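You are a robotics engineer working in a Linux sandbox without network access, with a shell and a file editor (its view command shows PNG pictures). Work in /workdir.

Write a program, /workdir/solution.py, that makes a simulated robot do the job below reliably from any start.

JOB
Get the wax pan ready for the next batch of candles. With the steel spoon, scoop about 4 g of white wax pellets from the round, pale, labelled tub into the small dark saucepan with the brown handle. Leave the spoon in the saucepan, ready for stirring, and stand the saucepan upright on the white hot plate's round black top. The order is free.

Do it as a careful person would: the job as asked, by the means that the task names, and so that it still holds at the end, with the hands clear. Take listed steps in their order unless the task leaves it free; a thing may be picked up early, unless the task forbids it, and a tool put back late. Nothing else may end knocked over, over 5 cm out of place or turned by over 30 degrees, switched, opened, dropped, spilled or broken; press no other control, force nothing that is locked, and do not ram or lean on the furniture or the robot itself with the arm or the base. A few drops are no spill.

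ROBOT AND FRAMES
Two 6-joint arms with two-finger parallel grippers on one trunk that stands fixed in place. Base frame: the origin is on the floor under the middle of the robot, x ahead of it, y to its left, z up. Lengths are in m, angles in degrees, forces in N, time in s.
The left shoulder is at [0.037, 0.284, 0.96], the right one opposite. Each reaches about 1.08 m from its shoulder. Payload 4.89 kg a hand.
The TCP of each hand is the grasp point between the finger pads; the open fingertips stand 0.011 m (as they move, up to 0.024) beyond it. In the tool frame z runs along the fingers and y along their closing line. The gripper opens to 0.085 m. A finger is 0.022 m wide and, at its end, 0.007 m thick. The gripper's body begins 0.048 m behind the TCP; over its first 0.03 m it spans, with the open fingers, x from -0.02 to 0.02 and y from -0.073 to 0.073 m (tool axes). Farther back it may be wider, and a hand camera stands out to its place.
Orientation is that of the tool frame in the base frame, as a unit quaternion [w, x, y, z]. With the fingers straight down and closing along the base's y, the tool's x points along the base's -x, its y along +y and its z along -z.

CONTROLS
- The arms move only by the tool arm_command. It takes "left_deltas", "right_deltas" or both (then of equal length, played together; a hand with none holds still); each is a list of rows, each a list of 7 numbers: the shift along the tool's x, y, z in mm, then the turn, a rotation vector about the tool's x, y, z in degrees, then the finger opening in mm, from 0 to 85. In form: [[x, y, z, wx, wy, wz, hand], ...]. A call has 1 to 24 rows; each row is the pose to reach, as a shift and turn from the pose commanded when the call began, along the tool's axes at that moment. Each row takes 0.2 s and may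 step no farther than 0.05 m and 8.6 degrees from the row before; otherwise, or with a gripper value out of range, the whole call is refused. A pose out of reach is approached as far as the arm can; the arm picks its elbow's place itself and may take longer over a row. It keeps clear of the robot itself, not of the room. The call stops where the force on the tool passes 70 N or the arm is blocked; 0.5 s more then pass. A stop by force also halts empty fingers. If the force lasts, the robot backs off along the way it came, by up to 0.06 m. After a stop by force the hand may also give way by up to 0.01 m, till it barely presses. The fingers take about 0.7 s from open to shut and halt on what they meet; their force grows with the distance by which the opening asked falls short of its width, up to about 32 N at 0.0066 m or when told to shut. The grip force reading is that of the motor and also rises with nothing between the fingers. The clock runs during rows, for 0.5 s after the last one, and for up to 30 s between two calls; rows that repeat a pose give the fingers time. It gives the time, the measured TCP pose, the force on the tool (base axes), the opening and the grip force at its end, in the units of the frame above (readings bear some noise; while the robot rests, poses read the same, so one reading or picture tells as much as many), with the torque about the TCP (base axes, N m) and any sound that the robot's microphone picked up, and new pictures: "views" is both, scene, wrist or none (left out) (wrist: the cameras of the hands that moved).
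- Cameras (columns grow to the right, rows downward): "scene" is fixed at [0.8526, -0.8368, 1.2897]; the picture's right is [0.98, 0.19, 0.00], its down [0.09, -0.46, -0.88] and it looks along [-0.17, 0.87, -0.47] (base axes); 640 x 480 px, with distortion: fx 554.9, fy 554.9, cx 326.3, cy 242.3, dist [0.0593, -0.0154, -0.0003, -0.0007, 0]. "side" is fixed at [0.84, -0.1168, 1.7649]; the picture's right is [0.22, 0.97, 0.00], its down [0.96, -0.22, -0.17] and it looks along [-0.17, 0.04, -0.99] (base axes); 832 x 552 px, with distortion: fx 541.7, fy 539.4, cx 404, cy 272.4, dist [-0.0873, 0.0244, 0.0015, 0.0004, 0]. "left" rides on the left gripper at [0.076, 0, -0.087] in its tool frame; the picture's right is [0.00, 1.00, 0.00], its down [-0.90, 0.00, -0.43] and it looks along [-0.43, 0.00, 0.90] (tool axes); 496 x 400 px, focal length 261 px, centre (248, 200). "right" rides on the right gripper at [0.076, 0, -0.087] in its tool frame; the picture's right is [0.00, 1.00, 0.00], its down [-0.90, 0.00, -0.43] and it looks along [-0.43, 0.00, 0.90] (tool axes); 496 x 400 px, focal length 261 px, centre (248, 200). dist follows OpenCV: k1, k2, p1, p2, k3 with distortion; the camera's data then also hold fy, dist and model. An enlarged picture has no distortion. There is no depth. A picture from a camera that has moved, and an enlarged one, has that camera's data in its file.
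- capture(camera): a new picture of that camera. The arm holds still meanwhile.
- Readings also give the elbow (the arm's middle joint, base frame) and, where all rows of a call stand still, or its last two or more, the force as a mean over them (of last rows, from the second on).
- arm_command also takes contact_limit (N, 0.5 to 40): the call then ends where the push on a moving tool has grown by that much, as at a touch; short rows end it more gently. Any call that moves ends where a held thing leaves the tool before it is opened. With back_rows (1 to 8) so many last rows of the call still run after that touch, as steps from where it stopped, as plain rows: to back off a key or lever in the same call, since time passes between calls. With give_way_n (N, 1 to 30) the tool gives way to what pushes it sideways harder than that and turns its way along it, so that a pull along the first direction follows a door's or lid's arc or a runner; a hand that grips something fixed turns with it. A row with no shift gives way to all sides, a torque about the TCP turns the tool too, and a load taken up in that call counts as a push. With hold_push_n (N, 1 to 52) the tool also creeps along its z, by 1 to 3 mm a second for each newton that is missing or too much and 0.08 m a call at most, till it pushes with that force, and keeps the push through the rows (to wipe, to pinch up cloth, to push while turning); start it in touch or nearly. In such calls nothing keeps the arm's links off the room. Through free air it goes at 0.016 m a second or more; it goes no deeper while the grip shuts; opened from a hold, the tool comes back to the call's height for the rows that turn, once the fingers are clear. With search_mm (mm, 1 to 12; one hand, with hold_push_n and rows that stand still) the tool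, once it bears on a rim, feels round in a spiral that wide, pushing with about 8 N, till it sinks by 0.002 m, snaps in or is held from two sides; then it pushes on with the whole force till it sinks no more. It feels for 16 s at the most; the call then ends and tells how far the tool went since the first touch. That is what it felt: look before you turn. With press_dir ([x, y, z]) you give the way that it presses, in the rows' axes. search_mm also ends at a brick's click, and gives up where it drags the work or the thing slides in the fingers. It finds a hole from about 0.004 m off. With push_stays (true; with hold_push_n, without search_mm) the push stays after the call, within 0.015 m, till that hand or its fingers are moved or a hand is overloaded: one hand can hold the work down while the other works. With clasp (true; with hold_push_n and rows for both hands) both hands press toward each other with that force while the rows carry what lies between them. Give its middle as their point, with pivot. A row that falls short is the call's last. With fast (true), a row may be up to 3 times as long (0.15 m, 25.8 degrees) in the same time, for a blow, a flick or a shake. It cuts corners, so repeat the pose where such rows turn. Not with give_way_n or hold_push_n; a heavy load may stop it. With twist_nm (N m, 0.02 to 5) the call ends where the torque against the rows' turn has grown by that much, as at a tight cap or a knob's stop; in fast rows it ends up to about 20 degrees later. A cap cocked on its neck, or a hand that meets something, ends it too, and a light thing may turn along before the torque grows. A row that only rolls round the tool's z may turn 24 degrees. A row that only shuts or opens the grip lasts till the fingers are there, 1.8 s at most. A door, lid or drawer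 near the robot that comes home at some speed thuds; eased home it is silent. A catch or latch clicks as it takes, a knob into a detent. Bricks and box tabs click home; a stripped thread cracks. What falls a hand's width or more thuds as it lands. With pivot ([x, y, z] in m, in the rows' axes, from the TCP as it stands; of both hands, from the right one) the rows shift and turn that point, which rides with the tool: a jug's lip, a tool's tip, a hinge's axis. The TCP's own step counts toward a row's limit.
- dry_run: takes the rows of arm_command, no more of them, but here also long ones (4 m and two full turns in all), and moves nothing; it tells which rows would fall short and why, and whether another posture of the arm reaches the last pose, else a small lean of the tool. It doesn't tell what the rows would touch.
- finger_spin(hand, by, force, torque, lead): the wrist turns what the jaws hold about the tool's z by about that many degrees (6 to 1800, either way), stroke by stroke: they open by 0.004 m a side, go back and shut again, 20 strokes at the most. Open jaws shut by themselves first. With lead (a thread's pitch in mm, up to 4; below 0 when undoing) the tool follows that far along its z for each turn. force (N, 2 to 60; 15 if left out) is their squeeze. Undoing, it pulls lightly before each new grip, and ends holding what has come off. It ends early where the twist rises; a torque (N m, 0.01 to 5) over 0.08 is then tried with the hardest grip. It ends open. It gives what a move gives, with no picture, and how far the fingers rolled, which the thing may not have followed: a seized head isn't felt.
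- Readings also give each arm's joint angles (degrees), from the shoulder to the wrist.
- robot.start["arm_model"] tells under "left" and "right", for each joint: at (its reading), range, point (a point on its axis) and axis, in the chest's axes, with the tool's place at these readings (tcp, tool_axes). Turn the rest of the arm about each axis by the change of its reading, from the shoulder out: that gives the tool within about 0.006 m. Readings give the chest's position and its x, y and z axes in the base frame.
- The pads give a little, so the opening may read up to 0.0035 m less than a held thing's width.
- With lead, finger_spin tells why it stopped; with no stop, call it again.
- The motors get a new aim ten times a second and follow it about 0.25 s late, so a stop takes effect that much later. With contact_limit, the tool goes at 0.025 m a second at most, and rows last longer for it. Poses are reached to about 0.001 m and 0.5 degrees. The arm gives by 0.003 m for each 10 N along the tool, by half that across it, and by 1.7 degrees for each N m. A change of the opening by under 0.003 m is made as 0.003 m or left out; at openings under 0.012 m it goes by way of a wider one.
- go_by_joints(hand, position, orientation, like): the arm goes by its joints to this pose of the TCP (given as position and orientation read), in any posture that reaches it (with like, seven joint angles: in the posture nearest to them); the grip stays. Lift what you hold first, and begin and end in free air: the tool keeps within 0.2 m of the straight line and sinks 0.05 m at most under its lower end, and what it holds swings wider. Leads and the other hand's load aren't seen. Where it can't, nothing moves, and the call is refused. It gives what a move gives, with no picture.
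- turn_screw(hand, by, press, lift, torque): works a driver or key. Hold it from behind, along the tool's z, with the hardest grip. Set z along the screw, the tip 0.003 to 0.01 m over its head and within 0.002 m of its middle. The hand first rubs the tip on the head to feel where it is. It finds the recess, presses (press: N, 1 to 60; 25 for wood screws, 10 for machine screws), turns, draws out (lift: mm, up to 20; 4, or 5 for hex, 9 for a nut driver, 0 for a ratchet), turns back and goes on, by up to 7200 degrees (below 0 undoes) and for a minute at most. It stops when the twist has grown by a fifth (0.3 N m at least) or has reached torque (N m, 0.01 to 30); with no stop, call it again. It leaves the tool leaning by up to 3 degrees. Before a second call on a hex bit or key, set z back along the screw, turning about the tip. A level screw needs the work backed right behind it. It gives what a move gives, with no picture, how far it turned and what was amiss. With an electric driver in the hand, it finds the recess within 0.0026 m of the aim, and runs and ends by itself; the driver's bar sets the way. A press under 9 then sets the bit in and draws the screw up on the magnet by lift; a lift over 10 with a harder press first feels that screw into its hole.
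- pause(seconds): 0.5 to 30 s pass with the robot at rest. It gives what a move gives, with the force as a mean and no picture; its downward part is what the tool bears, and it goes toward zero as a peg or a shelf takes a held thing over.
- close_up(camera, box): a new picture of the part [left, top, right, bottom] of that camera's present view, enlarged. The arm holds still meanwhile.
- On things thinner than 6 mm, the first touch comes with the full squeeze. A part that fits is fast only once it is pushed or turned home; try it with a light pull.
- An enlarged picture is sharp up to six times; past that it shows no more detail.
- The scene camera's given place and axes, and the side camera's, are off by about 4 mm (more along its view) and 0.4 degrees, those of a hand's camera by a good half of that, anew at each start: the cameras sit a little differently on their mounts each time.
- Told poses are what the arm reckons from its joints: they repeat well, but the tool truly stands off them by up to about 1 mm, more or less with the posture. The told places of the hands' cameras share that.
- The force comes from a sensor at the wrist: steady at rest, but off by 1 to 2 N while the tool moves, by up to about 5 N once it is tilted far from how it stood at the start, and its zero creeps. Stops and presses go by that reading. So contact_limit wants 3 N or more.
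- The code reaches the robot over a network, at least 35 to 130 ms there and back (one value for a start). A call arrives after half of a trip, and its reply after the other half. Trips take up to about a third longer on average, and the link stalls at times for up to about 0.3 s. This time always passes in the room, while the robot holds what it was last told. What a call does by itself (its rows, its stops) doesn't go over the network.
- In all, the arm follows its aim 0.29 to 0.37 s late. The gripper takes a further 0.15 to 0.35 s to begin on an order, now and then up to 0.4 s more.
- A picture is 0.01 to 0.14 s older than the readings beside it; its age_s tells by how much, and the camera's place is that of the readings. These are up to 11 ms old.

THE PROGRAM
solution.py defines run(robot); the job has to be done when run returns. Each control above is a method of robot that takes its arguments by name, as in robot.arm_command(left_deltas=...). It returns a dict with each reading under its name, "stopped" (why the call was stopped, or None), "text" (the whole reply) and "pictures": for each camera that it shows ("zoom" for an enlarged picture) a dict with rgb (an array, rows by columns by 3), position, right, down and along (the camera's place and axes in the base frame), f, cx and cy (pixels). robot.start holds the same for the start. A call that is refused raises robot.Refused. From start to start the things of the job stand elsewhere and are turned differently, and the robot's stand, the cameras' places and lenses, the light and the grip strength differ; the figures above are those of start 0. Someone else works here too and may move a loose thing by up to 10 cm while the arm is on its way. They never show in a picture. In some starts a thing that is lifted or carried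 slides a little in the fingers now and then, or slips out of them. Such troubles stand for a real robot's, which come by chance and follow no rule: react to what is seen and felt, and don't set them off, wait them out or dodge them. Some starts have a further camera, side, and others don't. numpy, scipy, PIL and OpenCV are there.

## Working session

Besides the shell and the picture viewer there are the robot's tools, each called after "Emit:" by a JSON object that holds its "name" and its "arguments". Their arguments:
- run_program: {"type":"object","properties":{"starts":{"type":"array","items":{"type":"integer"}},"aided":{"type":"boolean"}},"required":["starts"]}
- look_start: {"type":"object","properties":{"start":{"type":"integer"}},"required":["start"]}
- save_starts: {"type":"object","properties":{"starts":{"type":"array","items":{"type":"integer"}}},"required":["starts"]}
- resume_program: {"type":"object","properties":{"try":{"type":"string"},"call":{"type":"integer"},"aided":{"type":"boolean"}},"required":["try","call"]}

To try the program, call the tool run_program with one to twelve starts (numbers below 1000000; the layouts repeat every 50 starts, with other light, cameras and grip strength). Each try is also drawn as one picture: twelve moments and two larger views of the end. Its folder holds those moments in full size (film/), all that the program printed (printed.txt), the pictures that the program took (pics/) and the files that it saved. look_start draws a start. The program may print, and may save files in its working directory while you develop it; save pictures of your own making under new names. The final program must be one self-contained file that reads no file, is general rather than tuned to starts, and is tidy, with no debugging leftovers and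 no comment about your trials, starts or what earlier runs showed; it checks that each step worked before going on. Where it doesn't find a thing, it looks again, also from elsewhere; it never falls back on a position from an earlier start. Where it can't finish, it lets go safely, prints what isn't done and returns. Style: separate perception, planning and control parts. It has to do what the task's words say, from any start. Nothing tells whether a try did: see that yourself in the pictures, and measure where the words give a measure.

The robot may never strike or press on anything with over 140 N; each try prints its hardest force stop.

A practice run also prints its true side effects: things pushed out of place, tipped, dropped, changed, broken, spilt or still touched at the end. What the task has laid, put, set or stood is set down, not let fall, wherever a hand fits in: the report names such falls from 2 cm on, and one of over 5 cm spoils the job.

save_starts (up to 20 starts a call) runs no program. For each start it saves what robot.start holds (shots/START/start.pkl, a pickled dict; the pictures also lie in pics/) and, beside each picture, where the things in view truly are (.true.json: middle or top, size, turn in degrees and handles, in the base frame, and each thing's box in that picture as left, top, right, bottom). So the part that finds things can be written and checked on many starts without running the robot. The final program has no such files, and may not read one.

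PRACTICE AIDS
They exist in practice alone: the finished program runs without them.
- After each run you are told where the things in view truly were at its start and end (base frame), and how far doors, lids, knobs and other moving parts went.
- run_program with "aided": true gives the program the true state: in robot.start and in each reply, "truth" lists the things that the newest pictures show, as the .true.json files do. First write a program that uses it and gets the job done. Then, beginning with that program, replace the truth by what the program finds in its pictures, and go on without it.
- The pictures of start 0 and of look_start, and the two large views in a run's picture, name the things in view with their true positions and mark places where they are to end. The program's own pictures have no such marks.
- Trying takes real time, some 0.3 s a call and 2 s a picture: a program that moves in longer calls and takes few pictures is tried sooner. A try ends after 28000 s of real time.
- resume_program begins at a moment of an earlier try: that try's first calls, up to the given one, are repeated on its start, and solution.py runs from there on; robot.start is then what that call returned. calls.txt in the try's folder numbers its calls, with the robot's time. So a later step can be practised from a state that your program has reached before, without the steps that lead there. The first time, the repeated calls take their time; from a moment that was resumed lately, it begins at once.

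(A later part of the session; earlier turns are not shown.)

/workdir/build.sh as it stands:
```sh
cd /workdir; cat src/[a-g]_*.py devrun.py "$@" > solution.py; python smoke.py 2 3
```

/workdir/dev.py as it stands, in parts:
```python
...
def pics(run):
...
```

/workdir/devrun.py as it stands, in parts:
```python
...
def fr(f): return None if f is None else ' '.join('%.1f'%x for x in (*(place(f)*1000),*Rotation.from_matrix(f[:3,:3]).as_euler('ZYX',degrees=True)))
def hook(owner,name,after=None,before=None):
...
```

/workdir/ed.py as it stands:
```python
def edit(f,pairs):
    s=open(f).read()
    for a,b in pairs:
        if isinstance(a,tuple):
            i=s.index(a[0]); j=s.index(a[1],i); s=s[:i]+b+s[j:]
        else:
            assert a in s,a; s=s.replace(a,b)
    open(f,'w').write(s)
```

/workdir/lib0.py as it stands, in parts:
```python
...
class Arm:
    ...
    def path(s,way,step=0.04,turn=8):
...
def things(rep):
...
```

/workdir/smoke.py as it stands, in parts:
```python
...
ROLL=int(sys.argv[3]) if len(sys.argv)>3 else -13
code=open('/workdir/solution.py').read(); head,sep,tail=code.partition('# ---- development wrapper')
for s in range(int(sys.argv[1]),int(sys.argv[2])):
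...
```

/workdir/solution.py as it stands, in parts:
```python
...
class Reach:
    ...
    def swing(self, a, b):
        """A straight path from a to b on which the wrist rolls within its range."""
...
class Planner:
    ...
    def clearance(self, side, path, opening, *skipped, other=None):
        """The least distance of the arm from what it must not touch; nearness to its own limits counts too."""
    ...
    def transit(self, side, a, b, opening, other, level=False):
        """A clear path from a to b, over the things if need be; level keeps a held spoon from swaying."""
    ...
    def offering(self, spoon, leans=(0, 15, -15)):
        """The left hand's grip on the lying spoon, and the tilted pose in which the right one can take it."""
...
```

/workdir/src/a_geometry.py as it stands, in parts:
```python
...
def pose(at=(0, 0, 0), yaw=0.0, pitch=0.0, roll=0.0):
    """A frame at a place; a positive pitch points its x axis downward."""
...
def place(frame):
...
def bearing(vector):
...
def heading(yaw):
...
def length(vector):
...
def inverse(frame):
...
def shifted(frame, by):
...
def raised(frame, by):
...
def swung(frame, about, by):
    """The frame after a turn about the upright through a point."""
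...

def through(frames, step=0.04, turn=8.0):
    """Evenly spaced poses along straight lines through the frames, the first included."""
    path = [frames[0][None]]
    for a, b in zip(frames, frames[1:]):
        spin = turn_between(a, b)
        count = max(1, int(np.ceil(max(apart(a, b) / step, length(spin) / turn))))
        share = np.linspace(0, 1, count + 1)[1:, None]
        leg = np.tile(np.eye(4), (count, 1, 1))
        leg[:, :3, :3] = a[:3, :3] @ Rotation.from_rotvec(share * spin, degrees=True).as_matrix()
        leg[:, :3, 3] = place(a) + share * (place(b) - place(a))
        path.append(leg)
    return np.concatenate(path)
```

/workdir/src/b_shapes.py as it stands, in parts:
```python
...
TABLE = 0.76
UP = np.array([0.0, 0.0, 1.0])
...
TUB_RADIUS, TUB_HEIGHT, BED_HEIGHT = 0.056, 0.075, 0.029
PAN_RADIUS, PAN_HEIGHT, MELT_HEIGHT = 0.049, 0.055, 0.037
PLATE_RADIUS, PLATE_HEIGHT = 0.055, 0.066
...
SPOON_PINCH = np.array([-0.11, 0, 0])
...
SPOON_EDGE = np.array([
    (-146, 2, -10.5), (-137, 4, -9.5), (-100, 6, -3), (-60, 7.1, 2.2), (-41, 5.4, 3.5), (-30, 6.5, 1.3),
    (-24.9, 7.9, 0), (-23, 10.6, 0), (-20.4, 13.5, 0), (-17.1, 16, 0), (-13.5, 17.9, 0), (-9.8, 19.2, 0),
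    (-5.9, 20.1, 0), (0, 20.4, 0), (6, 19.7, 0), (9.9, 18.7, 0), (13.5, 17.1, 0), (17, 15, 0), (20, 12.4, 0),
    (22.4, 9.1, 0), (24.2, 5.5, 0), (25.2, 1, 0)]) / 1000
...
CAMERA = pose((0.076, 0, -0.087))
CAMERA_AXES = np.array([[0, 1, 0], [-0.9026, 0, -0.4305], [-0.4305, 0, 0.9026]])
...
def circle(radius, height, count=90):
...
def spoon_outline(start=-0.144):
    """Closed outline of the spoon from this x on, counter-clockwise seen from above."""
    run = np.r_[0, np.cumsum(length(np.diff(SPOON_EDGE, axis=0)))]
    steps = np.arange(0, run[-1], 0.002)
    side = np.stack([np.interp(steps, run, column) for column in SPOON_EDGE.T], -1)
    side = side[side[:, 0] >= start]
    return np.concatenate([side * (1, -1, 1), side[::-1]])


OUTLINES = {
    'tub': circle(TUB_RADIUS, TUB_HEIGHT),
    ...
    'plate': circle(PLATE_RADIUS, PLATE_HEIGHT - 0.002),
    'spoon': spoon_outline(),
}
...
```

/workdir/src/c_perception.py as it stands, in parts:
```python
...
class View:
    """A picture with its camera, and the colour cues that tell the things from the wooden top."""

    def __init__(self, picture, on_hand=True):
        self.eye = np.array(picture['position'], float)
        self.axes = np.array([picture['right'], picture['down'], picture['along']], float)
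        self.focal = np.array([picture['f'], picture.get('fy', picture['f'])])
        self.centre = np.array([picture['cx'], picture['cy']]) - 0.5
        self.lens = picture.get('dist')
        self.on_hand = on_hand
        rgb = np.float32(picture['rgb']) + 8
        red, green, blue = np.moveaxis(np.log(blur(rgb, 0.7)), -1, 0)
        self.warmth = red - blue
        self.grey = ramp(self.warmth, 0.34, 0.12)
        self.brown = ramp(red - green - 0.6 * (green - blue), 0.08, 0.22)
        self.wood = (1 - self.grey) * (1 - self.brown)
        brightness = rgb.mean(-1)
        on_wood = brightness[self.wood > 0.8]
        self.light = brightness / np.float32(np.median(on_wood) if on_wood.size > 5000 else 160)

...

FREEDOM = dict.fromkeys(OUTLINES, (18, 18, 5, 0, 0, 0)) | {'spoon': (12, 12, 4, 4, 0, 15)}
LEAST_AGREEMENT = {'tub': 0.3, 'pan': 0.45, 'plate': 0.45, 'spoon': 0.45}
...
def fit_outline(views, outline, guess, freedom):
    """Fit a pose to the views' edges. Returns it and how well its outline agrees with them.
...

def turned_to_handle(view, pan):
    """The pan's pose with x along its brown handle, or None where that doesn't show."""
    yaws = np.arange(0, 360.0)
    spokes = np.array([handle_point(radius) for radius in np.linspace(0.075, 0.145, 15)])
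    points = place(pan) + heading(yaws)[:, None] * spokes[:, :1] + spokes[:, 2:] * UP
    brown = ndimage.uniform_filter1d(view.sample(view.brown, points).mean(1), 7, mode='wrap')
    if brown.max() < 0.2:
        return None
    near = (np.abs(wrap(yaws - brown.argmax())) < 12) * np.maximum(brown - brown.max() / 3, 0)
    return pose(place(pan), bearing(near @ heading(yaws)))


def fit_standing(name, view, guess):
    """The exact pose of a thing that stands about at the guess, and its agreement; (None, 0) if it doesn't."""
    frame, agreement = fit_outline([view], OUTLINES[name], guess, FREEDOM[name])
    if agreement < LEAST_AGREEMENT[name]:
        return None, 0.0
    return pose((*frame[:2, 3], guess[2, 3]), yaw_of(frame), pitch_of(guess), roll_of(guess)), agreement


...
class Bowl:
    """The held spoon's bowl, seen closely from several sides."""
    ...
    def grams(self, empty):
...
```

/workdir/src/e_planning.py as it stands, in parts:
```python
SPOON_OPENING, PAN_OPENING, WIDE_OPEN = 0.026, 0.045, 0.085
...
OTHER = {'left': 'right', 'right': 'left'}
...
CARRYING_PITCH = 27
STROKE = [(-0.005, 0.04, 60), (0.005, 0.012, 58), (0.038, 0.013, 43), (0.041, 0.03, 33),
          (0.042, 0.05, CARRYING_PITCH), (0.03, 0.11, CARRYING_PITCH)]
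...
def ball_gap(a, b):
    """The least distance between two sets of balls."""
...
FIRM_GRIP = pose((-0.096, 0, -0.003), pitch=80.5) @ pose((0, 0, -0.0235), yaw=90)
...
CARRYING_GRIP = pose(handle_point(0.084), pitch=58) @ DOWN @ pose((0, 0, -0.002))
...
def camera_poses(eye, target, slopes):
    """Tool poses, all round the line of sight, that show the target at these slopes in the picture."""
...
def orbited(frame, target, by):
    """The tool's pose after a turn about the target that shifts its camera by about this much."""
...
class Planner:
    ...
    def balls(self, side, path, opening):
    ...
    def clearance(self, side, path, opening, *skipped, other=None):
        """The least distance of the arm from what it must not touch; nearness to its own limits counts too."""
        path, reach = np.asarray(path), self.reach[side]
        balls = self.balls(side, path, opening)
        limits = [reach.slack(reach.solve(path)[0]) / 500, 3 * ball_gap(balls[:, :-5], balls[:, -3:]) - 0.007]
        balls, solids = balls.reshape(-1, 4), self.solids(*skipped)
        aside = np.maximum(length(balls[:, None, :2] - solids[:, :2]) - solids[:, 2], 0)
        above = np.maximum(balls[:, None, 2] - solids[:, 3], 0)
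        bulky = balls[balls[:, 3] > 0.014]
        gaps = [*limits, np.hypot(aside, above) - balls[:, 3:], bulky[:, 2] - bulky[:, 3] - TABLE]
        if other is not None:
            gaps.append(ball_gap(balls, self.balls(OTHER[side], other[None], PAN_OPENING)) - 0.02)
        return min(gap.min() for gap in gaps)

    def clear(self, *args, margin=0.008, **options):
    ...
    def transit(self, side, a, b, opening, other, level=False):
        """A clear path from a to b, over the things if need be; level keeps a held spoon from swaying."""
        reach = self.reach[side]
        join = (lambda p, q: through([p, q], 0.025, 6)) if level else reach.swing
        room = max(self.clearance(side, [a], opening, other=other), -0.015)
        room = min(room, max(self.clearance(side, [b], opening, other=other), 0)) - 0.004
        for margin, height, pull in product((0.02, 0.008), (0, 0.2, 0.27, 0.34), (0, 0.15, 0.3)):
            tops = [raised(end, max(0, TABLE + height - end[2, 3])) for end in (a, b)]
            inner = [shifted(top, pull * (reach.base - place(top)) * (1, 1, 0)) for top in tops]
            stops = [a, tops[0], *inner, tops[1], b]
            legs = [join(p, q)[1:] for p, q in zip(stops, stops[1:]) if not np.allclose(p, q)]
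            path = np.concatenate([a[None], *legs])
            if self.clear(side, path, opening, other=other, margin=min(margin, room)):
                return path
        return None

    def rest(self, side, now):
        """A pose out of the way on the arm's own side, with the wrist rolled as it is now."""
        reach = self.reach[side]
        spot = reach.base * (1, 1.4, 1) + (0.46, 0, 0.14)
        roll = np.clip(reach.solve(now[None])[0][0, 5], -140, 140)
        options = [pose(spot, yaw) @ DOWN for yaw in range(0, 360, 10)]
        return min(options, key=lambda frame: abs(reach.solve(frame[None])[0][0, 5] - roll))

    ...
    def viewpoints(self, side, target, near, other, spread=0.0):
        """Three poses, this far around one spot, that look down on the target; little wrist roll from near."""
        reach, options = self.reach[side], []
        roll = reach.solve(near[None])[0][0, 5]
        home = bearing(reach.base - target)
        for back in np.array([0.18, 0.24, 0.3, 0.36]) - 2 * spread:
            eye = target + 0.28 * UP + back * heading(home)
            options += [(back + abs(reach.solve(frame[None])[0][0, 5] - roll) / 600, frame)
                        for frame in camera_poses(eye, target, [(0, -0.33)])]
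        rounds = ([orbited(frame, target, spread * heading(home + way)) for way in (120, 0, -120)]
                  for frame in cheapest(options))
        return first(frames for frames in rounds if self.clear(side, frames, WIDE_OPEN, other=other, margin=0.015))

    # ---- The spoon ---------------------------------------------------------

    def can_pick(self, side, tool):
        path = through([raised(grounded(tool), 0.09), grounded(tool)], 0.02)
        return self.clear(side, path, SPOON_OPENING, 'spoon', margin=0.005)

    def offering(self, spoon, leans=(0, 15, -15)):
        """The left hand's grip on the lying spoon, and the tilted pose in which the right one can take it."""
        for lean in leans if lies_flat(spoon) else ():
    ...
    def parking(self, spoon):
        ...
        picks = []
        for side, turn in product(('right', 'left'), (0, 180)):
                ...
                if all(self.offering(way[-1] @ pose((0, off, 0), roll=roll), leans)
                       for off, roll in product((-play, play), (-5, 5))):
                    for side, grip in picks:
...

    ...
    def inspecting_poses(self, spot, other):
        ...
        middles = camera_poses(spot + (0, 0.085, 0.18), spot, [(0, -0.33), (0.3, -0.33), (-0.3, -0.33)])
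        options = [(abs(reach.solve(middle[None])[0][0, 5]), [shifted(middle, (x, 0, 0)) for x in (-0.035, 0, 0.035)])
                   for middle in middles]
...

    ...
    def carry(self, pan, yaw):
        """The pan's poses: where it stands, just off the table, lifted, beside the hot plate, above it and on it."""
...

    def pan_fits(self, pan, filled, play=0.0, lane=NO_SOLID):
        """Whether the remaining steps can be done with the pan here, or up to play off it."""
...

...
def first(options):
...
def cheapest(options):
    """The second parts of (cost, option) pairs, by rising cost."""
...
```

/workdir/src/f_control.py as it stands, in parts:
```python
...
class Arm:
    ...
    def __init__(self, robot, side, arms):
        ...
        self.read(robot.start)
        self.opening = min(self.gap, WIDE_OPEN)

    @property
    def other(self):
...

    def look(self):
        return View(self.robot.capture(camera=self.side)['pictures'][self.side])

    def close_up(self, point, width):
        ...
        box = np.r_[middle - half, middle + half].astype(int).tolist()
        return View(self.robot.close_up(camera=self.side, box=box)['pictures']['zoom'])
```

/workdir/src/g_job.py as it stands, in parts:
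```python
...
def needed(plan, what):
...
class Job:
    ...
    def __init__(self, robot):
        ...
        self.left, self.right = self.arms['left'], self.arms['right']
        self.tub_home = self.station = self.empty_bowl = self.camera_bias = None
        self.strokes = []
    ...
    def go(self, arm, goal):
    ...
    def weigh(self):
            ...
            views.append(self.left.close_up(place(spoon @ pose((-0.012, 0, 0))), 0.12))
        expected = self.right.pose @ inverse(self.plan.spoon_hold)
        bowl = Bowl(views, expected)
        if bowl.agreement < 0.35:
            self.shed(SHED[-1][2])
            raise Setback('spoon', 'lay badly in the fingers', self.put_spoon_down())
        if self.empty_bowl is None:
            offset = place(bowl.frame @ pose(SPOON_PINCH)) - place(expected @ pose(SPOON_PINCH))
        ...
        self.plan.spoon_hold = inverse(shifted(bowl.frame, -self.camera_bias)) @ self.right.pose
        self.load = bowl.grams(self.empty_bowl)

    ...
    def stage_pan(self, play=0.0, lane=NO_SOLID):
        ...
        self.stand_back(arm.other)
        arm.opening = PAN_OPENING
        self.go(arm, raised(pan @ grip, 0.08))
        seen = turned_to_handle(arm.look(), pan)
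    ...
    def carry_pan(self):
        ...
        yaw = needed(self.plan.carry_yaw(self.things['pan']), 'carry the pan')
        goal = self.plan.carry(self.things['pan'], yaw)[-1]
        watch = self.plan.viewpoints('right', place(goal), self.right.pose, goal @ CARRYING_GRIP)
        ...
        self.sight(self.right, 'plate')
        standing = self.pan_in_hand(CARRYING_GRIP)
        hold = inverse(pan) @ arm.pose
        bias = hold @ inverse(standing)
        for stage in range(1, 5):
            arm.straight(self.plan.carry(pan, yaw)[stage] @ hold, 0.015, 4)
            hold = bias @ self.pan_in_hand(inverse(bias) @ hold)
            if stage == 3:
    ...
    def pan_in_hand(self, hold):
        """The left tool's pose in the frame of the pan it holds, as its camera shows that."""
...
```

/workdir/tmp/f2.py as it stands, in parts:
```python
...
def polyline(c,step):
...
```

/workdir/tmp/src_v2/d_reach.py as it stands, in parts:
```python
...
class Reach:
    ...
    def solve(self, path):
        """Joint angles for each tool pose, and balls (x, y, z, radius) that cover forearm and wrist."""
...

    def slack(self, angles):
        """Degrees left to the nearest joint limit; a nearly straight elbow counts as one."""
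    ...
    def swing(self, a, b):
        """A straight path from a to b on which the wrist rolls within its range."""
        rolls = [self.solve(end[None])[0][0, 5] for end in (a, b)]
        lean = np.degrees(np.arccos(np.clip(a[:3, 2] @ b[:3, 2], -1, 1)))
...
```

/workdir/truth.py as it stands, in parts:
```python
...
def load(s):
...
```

```bash
cd /workdir && cp -r src tmp/src_v3 && cat mock.py smoke.py && cat > tmp/e.py <<'E'
import sys; sys.path.insert(0,'/workdir')
from ed import edit
edit('src/a_geometry.py',[("def through(frames",'''def polyline(corners, step):
    """Evenly spaced points along straight lines through the corners."""
    run = np.r_[0, np.cumsum(length(np.diff(corners, axis=0)))]
    return np.stack([np.interp(np.arange(0, run[-1], step), run, column) for column in corners.T], -1)


def through(frames''')])
edit('src/b_shapes.py',[
(("    run = np.r_[0, np.cumsum","    side = side[side"),"    side = polyline(SPOON_EDGE, 0.002)\n"),
(("OUTLINES = {","    'spoon': spoon_outline()"),'''def plate_outline():
    """The hot plate's black disc, seen along x: its lower edge in front, its upper edge behind."""
    points = circle(PLATE_RADIUS, PLATE_HEIGHT)
    points[:, 2] -= np.interp(points[:, 0], (-0.008, 0.008), (0.01, 0.0015))
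    return points


def pad_outline(gap):
    """The edges of the finger pads that a hand's own camera sees, in the tool frame."""
    corners = np.array([(-11, 0, -14), (-11, 0, 10.6), (11, 0, 10.6), (11, 6.8, 10.6), (11, 6.8, -26.6),
                        (11, 1.3, -26.6), (11, 1.3, 5)]) / 1000
    pad = polyline(corners + (0, gap / 2, 0), 0.001)
    return np.concatenate([pad, pad * (1, -1, 1)])


OUTLINES = {
    'tub': circle(TUB_RADIUS, TUB_HEIGHT),
    'pan': circle(PAN_RADIUS, PAN_HEIGHT - 0.0015),
    'plate': plate_outline(),
''')])
edit('src/c_perception.py',[
("def __init__(self, picture, on_hand=True):\n        self.eye = np.array(picture['position'], float)","def __init__(self, picture, on_hand=True, offset=0.0):\n        self.eye = np.array(picture['position'], float) + offset"),
("(18, 18, 5, 0, 0, 0)) | {'spoon': (12, 12, 4, 4, 0, 15)}","(18, 18, 0, 0, 0, 0)) | {'spoon': (12, 12, 0.5, 4, 0, 15)}"),
("    frame, agreement = fit_outline([view], OUTLINES[name], guess, FREEDOM[name])\n","""    if name == 'plate':
        guess = pose(place(guess), bearing(place(guess) - view.eye))
    frame, agreement = fit_outline([view], OUTLINES[name], guess, FREEDOM[name])
"""),
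("def turned_to_handle(",'''def mount_offset(picture, gap):
    """How far a hand's camera sits from its told place (tool axes), going by its view of the open fingers."""
    in_tool = dict(picture, position=place(CAMERA), right=CAMERA_AXES[0], down=CAMERA_AXES[1], along=CAMERA_AXES[2])
    pads, agreement = fit_outline([View(in_tool, on_hand=False)], pad_outline(gap), pose(), (8, 8, 12, 0, 0, 0))
    return -place(pads) if agreement > 0.5 else np.zeros(3)


def turned_to_handle(''')])
edit('src/f_control.py',[
("        self.opening = min(self.gap, WIDE_OPEN)\n","        self.opening = min(self.gap, WIDE_OPEN)\n        self.mount = mount_offset(self.picture, self.gap)\n"),
("    def look(self):\n        return View(","    def view(self, picture):\n        return View(picture, offset=self.pose[:3, :3] @ self.mount)\n\n    def look(self):\n        return self.view("),
("return View(self.robot.close_up","return self.view(self.robot.close_up")])
E
python tmp/e.py; cat > tmp/f6.py <<'E'
import sys; sys.path.insert(0,'/workdir')
from dev import *
from multiprocessing import Pool
def one(run):
    P=pics(run); TR={t['n']:t for t in pickle.load(open(f'/workdir/runs/{run}/trace.pkl','rb'))}
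    m=mount_offset([p['pic'] for p in P if p['cam']=='left'][0],0.0852)
    def ps(t,s):
        f=pose(t[s+'_position']); f[:3,:3]=Rotation.from_quat(np.roll(t[s+'_orientation'],-1)).as_matrix(); return f
    Z=[p for p in P if p['cam']=='zoom']
    if len(Z)<6: return
    o=[]
    for k in (0,1):
        B=[]
        for j in (0,3):
            vs=[View(p['pic'],offset=k*ps(TR[p['call']-1],'left')[:3,:3]@m) for p in Z[j:j+3]]
            ex=ps(TR[Z[j]['call']-1],'right')@inverse(FIRM_GRIP); B.append(Bowl(vs,ex))
            if j==0: o+=list(1000*(place(inverse(ex)@B[0].frame@pose(SPOON_PINCH))-SPOON_PINCH))
        o.append(B[1].grams(B[0]))
    return o
runs=[d.split('/')[-1] for d in glob.glob('/workdir/runs/02[89]_start*')]
R=np.array([r for r in Pool(4).map(one,runs) if r]); print(R.round(1)); print(np.median(R,0).round(2),R.std(0).round(2))
E
python tmp/f6.py
```

```text
from dev import *
class Mock:
    """Kinematic stand-in: checks row limits and reach, returns the start pictures."""
    class Refused(Exception): pass
    def __init__(s,n):
        s.start,s.t=load(n); s.start['truth']=list(s.t.values()); s.clock=0; s.calls=0
        s.P={k:Arm(s,k,{}).pose for k in OTHER}; s.gap={k:0.085 for k in OTHER}; s.reach={k:Reach(s.start,k) for k in OTHER}
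    def rep(s,stopped=None):
        r=dict(stopped=stopped,text='',pictures={},clock=s.clock)
        for k in OTHER:
            r[k+'_position']=place(s.P[k]).tolist(); r[k+'_orientation']=np.roll(Rotation.from_matrix(s.P[k][:3,:3]).as_quat(),1).tolist(); r[k+'_opening']=s.gap[k]
        return r
    def arm_command(s,**kw):
        s.calls+=1
        for k in OTHER:
            rows=kw.get(k+'_deltas')
            if not rows: continue
            assert 1<=len(rows)<=24; F=[s.P[k]]
            for r in rows:
                D=pose(np.array(r[:3])/1000); D[:3,:3]=Rotation.from_rotvec(r[3:6],degrees=True).as_matrix(); F.append(s.P[k]@D)
                assert apart(F[-1],F[-2])<=0.05 and length(turn_between(F[-1],F[-2]))<=8.6 and 0<=r[6]<=85
            assert s.reach[k].slack(s.reach[k].solve(np.array(F))[0])>-6,('reach',k,s.reach[k].solve(np.array(F))[0].round())
            s.P[k]=F[-1]; s.gap[k]=rows[-1][6]/1000 if rows[-1][6] else min(s.gap[k],0.002 if k=='right' and F[-1][2,2]>-0.75 else 0.015); s.clock+=0.2*len(rows)+0.6
        return s.rep('touch' if 'contact_limit' in kw and kw['contact_limit']==4 else None)
    def capture(s,camera): return dict(text='',pictures={camera:s.start['pictures'][camera]})
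    def close_up(s,camera,box): return dict(text='',pictures={'zoom':s.start['pictures'][camera]})
import mock,dev,random,os,sys,time
from t_plan import fake_table
ROLL=int(sys.argv[3]) if len(sys.argv)>3 else -13
code=open('/workdir/solution.py').read(); head,sep,tail=code.partition('# ---- development wrapper')
for s in range(int(sys.argv[1]),int(sys.argv[2])):
    os.chdir('/workdir'); random.seed(s); m=mock.Mock(s); T=dev.true_frames(m.t); T['spoon']=T['spoon']@dev.pose(roll=-13.5); state=dict(load=0); ev=[]; g={}; exec(compile(head,'/workdir/solution.py','exec'),g)
    g.update(find=lambda n,v:T[n],table_outline=lambda v:fake_table(m.t),turned_to_handle=lambda v,p:p,fit_outline=lambda v,o,g,f:(g@dev.pose(roll=ROLL*(f[5]==15)),1.0),fit_spoon=lambda v,g,a=0:(g,1),View=lambda *a,**k:None)
    class B:
        def __init__(s,v,g,*a): s.frame=g; s.agreement=1
        def grams(s,e): return state['load']
    g['Bowl']=B; J=g['Job']
    def wrap(name,f):
        old=getattr(J,name)
        def new(j,*a): f(*a); ev.append(name[:2]); old(j,*a)
        setattr(J,name,new)
    exec(compile('\n'*head.count('\n')+sep+tail,'/workdir/solution.py','exec'),g); os.chdir('/workdir/tmp')
    wrap('scoop',lambda:state.update(load=4*random.uniform(0.7,1.4))); wrap('shed',lambda w:state.update(load=state['load']*random.uniform(0.8,1))); wrap('serve',lambda:state.update(load=0))
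    print(s,end=' '); g['run'](m); print('    ',round(m.clock),m.calls,' '.join(ev))
[[ 1.6 -1.1 -1.7  4.   1.9 -1.4 -0.6  4. ]
 [-3.1  2.   2.   3.  -3.3 -0.6 -1.2  3. ]
 [-4.2 -1.7 -2.6  4.6 -2.1 -2.7 -1.2  5. ]
 [ 3.2 -3.2 -3.7  4.7  3.1 -1.1 -0.9  4.7]
 [ 2.  -0.5 -1.5  4.9  0.5 -1.7 -1.4  4.8]
 [-4.3 -2.5 -1.7  3.4 -4.1 -4.4 -2.4  3.4]
 [ 3.  -0.6 -0.8  3.1  3.3 -0.4 -2.1  3.1]
 [-0.1  0.2 -2.   4.6 -1.6 -1.1 -1.9  4.6]
 [ 4.6 -0.9  1.3  4.6  3.6 -0.9 -2.   4.6]
 [ 2.6 -1.6  2.3  3.5  1.8 -2.  -0.1  3.5]
 [-2.6 -1.3 -2.4  5.3 -0.6 -2.1 -3.8  5.3]
 [-2.8 -0.9  0.6  5.2 -0.6 -2.1 -1.3  5.1]
 [ 0.4  1.6  3.1  2.9 -0.8 -1.1 -1.1  2.9]
 [-1.9  0.1  5.2  4.5  2.2 -0.4  0.   4.5]]
[ 0.17 -0.88 -1.17  4.58 -0.08 -1.28 -1.23  4.57] [2.91 1.37 2.48 0.81 2.4  1.04 0.95 0.82]
```

```bash
cd /workdir && cat > tmp/e.py <<'E'
import sys; sys.path.insert(0,'/workdir')
from ed import edit
edit('src/e_planning.py',[
("(0.005, 0.012, 58), (0.038, 0.013, 43)","(0.005, 0.011, 58), (0.038, 0.012, 43)"),
("            gaps.append(ball_gap(balls, self.balls(OTHER[side], other[None], PAN_OPENING)) - 0.02)",
 "            others = self.balls(OTHER[side], np.reshape(other, (-1, 4, 4)), PAN_OPENING)\n            gaps.append(ball_gap(balls, others) - 0.02)"),
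("    def pan_fits(",'''    def watching(self, pan, yaw, near):
        """A pose from which the right hand's camera sees the hot plate while the left hand carries the pan."""
        hand = through(self.carry(pan, yaw), 0.06, 20) @ CARRYING_GRIP
        return first(self.viewpoints('right', place(self.things['plate']), near, [hand, raised(hand, 0.08)]) or ())

    def pan_fits(''')])
edit('src/g_job.py',[
("self.empty_bowl = self.camera_bias = None","self.empty_bowl = None"),
(("        if self.empty_bowl is None:","        self.load = bowl.grams"),"""        self.empty_bowl = self.empty_bowl or bowl
        self.plan.spoon_hold = inverse(bowl.frame) @ self.right.pose
"""),
("        expected = self.right.pose @ inverse(self.plan.spoon_hold)\n        bowl = Bowl(views, expected)\n","        bowl = Bowl(views, self.right.pose @ inverse(self.plan.spoon_hold))\n"),
(("        goal = self.plan.carry(self.things['pan'], yaw)[-1]","        arm.opening = PAN_OPENING\n        self.go(arm, raised(self.things['pan'] @ CARR"),
"        self.go(self.right, needed(self.plan.watching(self.things['pan'], yaw, self.right.pose), 'see the hot plate'))\n"),
(("        standing = self.pan_in_hand","        for stage in range"),"        hold = self.pan_in_hand(CARRYING_GRIP)\n"),
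("hold = bias @ self.pan_in_hand(inverse(bias) @ hold)","hold = self.pan_in_hand(hold)"),
])
edit('smoke.py',[("View=lambda *a,**k:None","View=lambda *a,**k:type('V',(),dict(eye=dev.UP))"),
("state=dict(load=0)","T={k:dev.swung(dev.shifted(f,(random.gauss(0,J0),random.gauss(0,J0),0)),dev.place(f),random.gauss(0,J0*300)) for k,f in T.items()}; state=dict(load=0)"),
("code=open","J0=float(os.environ.get('JIT',0)); SEED=int(os.environ.get('SEED',0))\ncode=open"),("random.seed(s)","random.seed(s+100*SEED)")])
E
python tmp/e.py; sh build.sh; nproc; cat > smk.sh <<'E'
cd /workdir; for a in 0 10 20 30; do OMP_NUM_THREADS=1 python smoke.py $a $((a+10)) > tmp/smk$a.txt 2>&1 & done; wait; cat tmp/smk0.txt tmp/smk[123]0.txt | grep -v "^    \|Done, with"; cat tmp/smk*0.txt | grep -c "Done, with"
E
time sh smk.sh
```

```text
2 Done, with about 4.0 g of pellets.
     173 81 sc se
2
40
real	0m40.496s
user	1m18.378s
sys	0m1.411s
```

```bash
cd /workdir && for s in 1 2 3 4; do JIT=0.004 SEED=$s sh smk.sh; done
```

```text
40
2 Stopping: found no way to see the hot plate.
Not done: the pan on the hot plate.
39
2 Stopping: found no way to see the hot plate.
Not done: the pan on the hot plate.
39
2 Stopping: found no way to see the hot plate.
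Not done: the pan on the hot plate.
39
```

```bash
cd /workdir && cat > tmp/e.py <<'E'
import sys; sys.path.insert(0,'/workdir')
from ed import edit
edit('src/e_planning.py',[
(("        reach, options = self.reach[side], []\n","    # ---- The spoon ---"),'''        reach = self.reach[side]
        roll = reach.roll(near)
        for aside in (0, 35, 70):
            home, options = bearing(reach.base - target) - aside * np.sign(reach.base[1]), []
            for back in np.array([0.18, 0.24, 0.3, 0.36]) - 2 * spread:
                frames = camera_poses(target + 0.28 * UP + back * heading(home), target, [(0, -0.33)])
                options += [(back + abs(reach.roll(frame) - roll) / 600, frame) for frame in frames]
            for frame in cheapest(options):
                frames = [orbited(frame, target, spread * heading(home + way)) for way in (120, 0, -120)]
                if self.clear(side, frames, WIDE_OPEN, other=other, margin=0.015):
                    return frames
        return None

'''),
("roll = np.clip(reach.solve(now[None])[0][0, 5], -140, 140)","roll = np.clip(reach.roll(now), -140, 140)"),
("abs(reach.solve(frame[None])[0][0, 5] - roll)","abs(reach.roll(frame) - roll)"),
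("abs(reach.solve(middle[None])[0][0, 5])","abs(reach.roll(middle))"),
])
edit('src/d_reach.py',[("    def slack(",'''    def roll(self, frame):
        """The last joint's angle at a tool pose."""
        return self.solve(frame[None])[0][0, 5]

    def slack('''),("[self.solve(end[None])[0][0, 5] for end in (a, b)]","[self.roll(a), self.roll(b)]")])
E
python tmp/e.py; sh build.sh; for s in 2 3; do JIT=0.004 SEED=$s sh smk.sh; done; for s in 5 6; do JIT=0.025 SEED=$s sh smk.sh; done
```

```text
2 Done, with about 4.0 g of pellets.
     173 81 sc se
2 Stopping: found no way to move the left arm.
Not done: the pan on the hot plate.
39
2 Stopping: found no way to move the left arm.
Not done: the pan on the hot plate.
39
40
2 Stopping: found no way to move the left arm.
Not done: the pan on the hot plate.
7 Stopping: there is no room to take the spoon by its handle.
Not done: the pellets in the pan; the spoon in the pan; the pan on the hot plate.
24 Stopping: found no way to bring the pan within reach.
Not done: the pellets in the pan; the spoon in the pan; the pan on the hot plate.
37
```

```bash
cd /workdir && cat > tmp/dbgtail.py <<'E'

def dbg(r,p,side,a,b,opening,other,level=False):
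    if r is None:
        print(side,fr(a),fr(b),p.reach[side].solve(np.array([a,b]))[0].round(),'other',fr(other))
        print('alone',p.transit(side,a,b,opening,None) is not None if other is not None else '', p.clearance(side,[a],opening,other=other),p.clearance(side,[b],opening,other=other),p.clearance(side,[b],opening))
        path=p.reach[side].swing(a,b); print([round(p.clearance(side,[f],opening,other=other),3) for f in path][::2])
hook(Planner,'transit',dbg)
E
cat src/[a-g]_*.py devrun.py tmp/dbgtail.py > solution.py; JIT=0.004 SEED=2 python smoke.py 2 3 | sed 's/np.float64//g'; JIT=0.025 SEED=6 python smoke.py 7 8; grep -v "feel\|gap" tmp/log.txt | cut -c1-100 | head -24; JIT=0.025 SEED=6 python smoke.py 24 25; head -5 tmp/log.txt | cut -c1-60
```

```text
2 left 519.9 587.7 1100.0 -20.0 0.0 180.0 618.2 -52.1 858.3 39.3 -58.0 180.0 [[ -36.   -3.   99.   96.   90. -124.]
 [  46.   49.   83.  140.   32. -261.]] other 818.8 -307.9 1004.2 171.6 16.2 132.9
left 519.9 587.7 1100.0 -20.0 0.0 180.0 618.2 -52.1 858.3 39.3 -58.0 180.0 [[ -36.   -3.   99.   96.   90. -124.]
 [  46.   49.   83.  140.   32. -261.]] other None
alone  0.10186341336344366 0.019352891614150724 0.019352891614150724
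[(0.102), (0.115), (0.121), (0.116), (0.112), (0.108), (0.104), (0.101), (0.098), (0.095), (0.093), (0.091), (0.09), (0.089), (0.088), (0.088), (0.089), (0.09), (0.091), (0.093), (0.095), (0.061), (0.028), (-0.002), (-0.026), (-0.042), (-0.05), (-0.049), (-0.04), (-0.023), (-0.002), (0.022), (0.027), (0.019)]
alone False 0.10186341336344366 0.019352891614150724 0.019352891614150724
[(0.102), (0.115), (0.121), (0.116), (0.112), (0.108), (0.104), (0.101), (0.098), (0.095), (0.093), (0.091), (0.09), (0.089), (0.088), (0.088), (0.089), (0.09), (0.091), (0.093), (0.095), (0.061), (0.028), (-0.002), (-0.026), (-0.042), (-0.05), (-0.049), (-0.04), (-0.023), (-0.002), (0.022), (0.027), (0.019)]
Stopping: found no way to move the left arm.
Not done: the pan on the hot plate.
     164 75 sc sh sh se
7 Stopping: there is no room to take the spoon by its handle.
Not done: the pellets in the pan; the spoon in the pan; the pan on the hot plate.
     85 57 
[0 t=0 r=0] survey
  find tub 701.6 9.6 760.0 -7.8 0.0 0.0 best agree 0.00 true 683.0 -24.0 760.0 0.0 0.0 0.0
  find pan 702.5 171.0 760.0 81.0 0.0 0.0 best agree 0.00 true 719.1 238.2 760.0 76.0 0.0 0.0
  find plate 899.3 74.1 760.0 -1.6 0.0 0.0 best agree 0.00 true 983.0 72.0 760.0 0.0 0.0 0.0
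  find spoon 900.9 -1.2 771.5 95.0 0.0 -13.5 best agree 0.00 true 913.9 -26.0 771.5 92.0 0.0 0.0
[10 t=12 r=0] locate_spoon
  SPOON 900.9 -1.2 771.5 95.0 0.0 -13.5 agree 1.00 (False,) ([-9.0, 25.0, -0.0], 14)
[16 t=17 r=0] park_spoon
[16 t=17 r=0] pinch_edges
  track spoon agree 1.00 [0.0, 0.0, 0.0] true [-13.0, 24.8, 0.0]
[26 t=32 r=0] locate_spoon
  SPOON 780.0 -90.0 771.5 90.0 0.0 -13.5 agree 1.00 (False,) ([-135.0, -64.0, -0.0], 14)
[32 t=37 r=0] park_spoon
[32 t=37 r=0] pinch_edges
  track spoon agree 1.00 [0.0, 0.0, 0.0] true [-133.9, -64.0, 0.0]
[42 t=48 r=0] locate_spoon
  SPOON 780.0 -90.0 771.5 90.0 0.0 -13.5 agree 1.00 (False,) ([-135.0, -64.0, -0.0], 14)
[48 t=53 r=0] park_spoon
[48 t=53 r=0] pinch_edges
  track spoon agree 1.00 [0.0, 0.0, 0.0] true [-133.9, -64.0, 0.0]
[58 t=64 r=1] locate_spoon
  SPOON 780.0 -90.0 771.5 90.0 0.0 -13.5 agree 1.00 (False,) ([-135.0, -64.0, -0.0], 14)
[64 t=69 r=1] park_spoon
[64 t=69 r=1] pinch_edges
24 Stopping: found no way to bring the pan within reach.
Not done: the pellets in the pan; the spoon in the pan; the pan on the hot plate.
     17 9 
[0 t=0 r=0] survey
  find tub 755.0 -113.9 760.0 6.4 0.0 0.0 best agree 0.00 tr
  find pan 791.2 174.6 760.0 -77.8 0.0 0.0 best agree 0.00 t
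  find plate 931.0 144.9 760.0 4.7 0.0 0.0 best agree 0.00 t
  find spoon 881.9 39.0 771.5 88.6 0.0 -13.5 best agree 0.00
```

```bash
cd /workdir && cat > tmp/dbgtail.py <<'E'

def dbg(r,p,spoon):
    if r:
        g=r[2][-1]; print(fr(g),p.offering(g) is not None,[ (o and fr(o[1])) for o in [p.offering(g@pose((0,off,0),roll=roll)) for off in (-.006,0,.006) for roll in (-5,0,5)]], r[0], fr(r[1]))
hook(Planner,'parking',dbg)
E
cat src/[a-g]_*.py devrun.py tmp/dbgtail.py > solution.py; JIT=0.025 SEED=6 python smoke.py 7 8 | head -2
```

```text
7 780.0 -90.0 771.5 90.0 0.0 -13.5 False ['785.8 -90.0 787.0 90.0 35.0 -0.0', '785.8 -90.0 787.0 90.0 35.0 -0.0', '785.8 -90.0 787.0 90.0 35.0 -0.0', '780.0 -90.0 787.0 90.0 35.0 -0.0', None, None, '774.2 -90.0 787.0 70.0 35.0 -0.0', '774.2 -90.0 787.0 70.0 35.0 -0.0', '774.2 -90.0 787.0 70.0 35.0 -0.0'] right -56.0 0.0 13.5 0.0 0.0 180.0
780.0 -90.0 771.5 90.0 0.0 -13.5 False ['785.8 -90.0 787.0 90.0 35.0 -0.0', '785.8 -90.0 787.0 90.0 35.0 -0.0', '785.8 -90.0 787.0 90.0 35.0 -0.0', '780.0 -90.0 787.0 90.0 35.0 -0.0', None, None, '774.2 -90.0 787.0 70.0 35.0 -0.0', '774.2 -90.0 787.0 70.0 35.0 -0.0', '774.2 -90.0 787.0 70.0 35.0 -0.0'] right -56.0 0.0 13.5 0.0 0.0 180.0
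```

```bash
cd /workdir && cat > tmp/e.py <<'E'
import sys; sys.path.insert(0,'/workdir')
from ed import edit
edit('src/e_planning.py',[
("for off, roll in product((-play, play), (-5, 5))","for off, roll in product((-play, play, 0), (-5, 5))"),
(("        for margin, height, pull in product((0.02","            legs = "),'''        roll = reach.roll(b) - reach.roll(a)
        ends = [(a, b)] if level else [(a, b), (a @ pose(yaw=roll), b), (a, b @ pose(yaw=-roll))]
        for margin, rolled, height, pull in product((0.02, 0.008), ends, (0, 0.2, 0.27, 0.34), (0, 0.15, 0.3)):
            tops = [raised(end, max(0, TABLE + height - end[2, 3])) for end in (a, *rolled, b)]
            inner = [shifted(top, pull * (reach.base - place(top)) * (1, 1, 0)) for top in tops[1:3]]
            stops = [a, tops[0], *inner, tops[3], b]
'''),
])
E
python tmp/e.py; sh build.sh; for s in 2 3; do JIT=0.004 SEED=$s sh smk.sh; done; for s in 6 7; do JIT=0.025 SEED=$s sh smk.sh; done
```

```text
2 Done, with about 4.0 g of pellets.
     173 81 sc se
40
40
24 Stopping: found no way to bring the pan within reach.
Not done: the pellets in the pan; the spoon in the pan; the pan on the hot plate.
39
40
```

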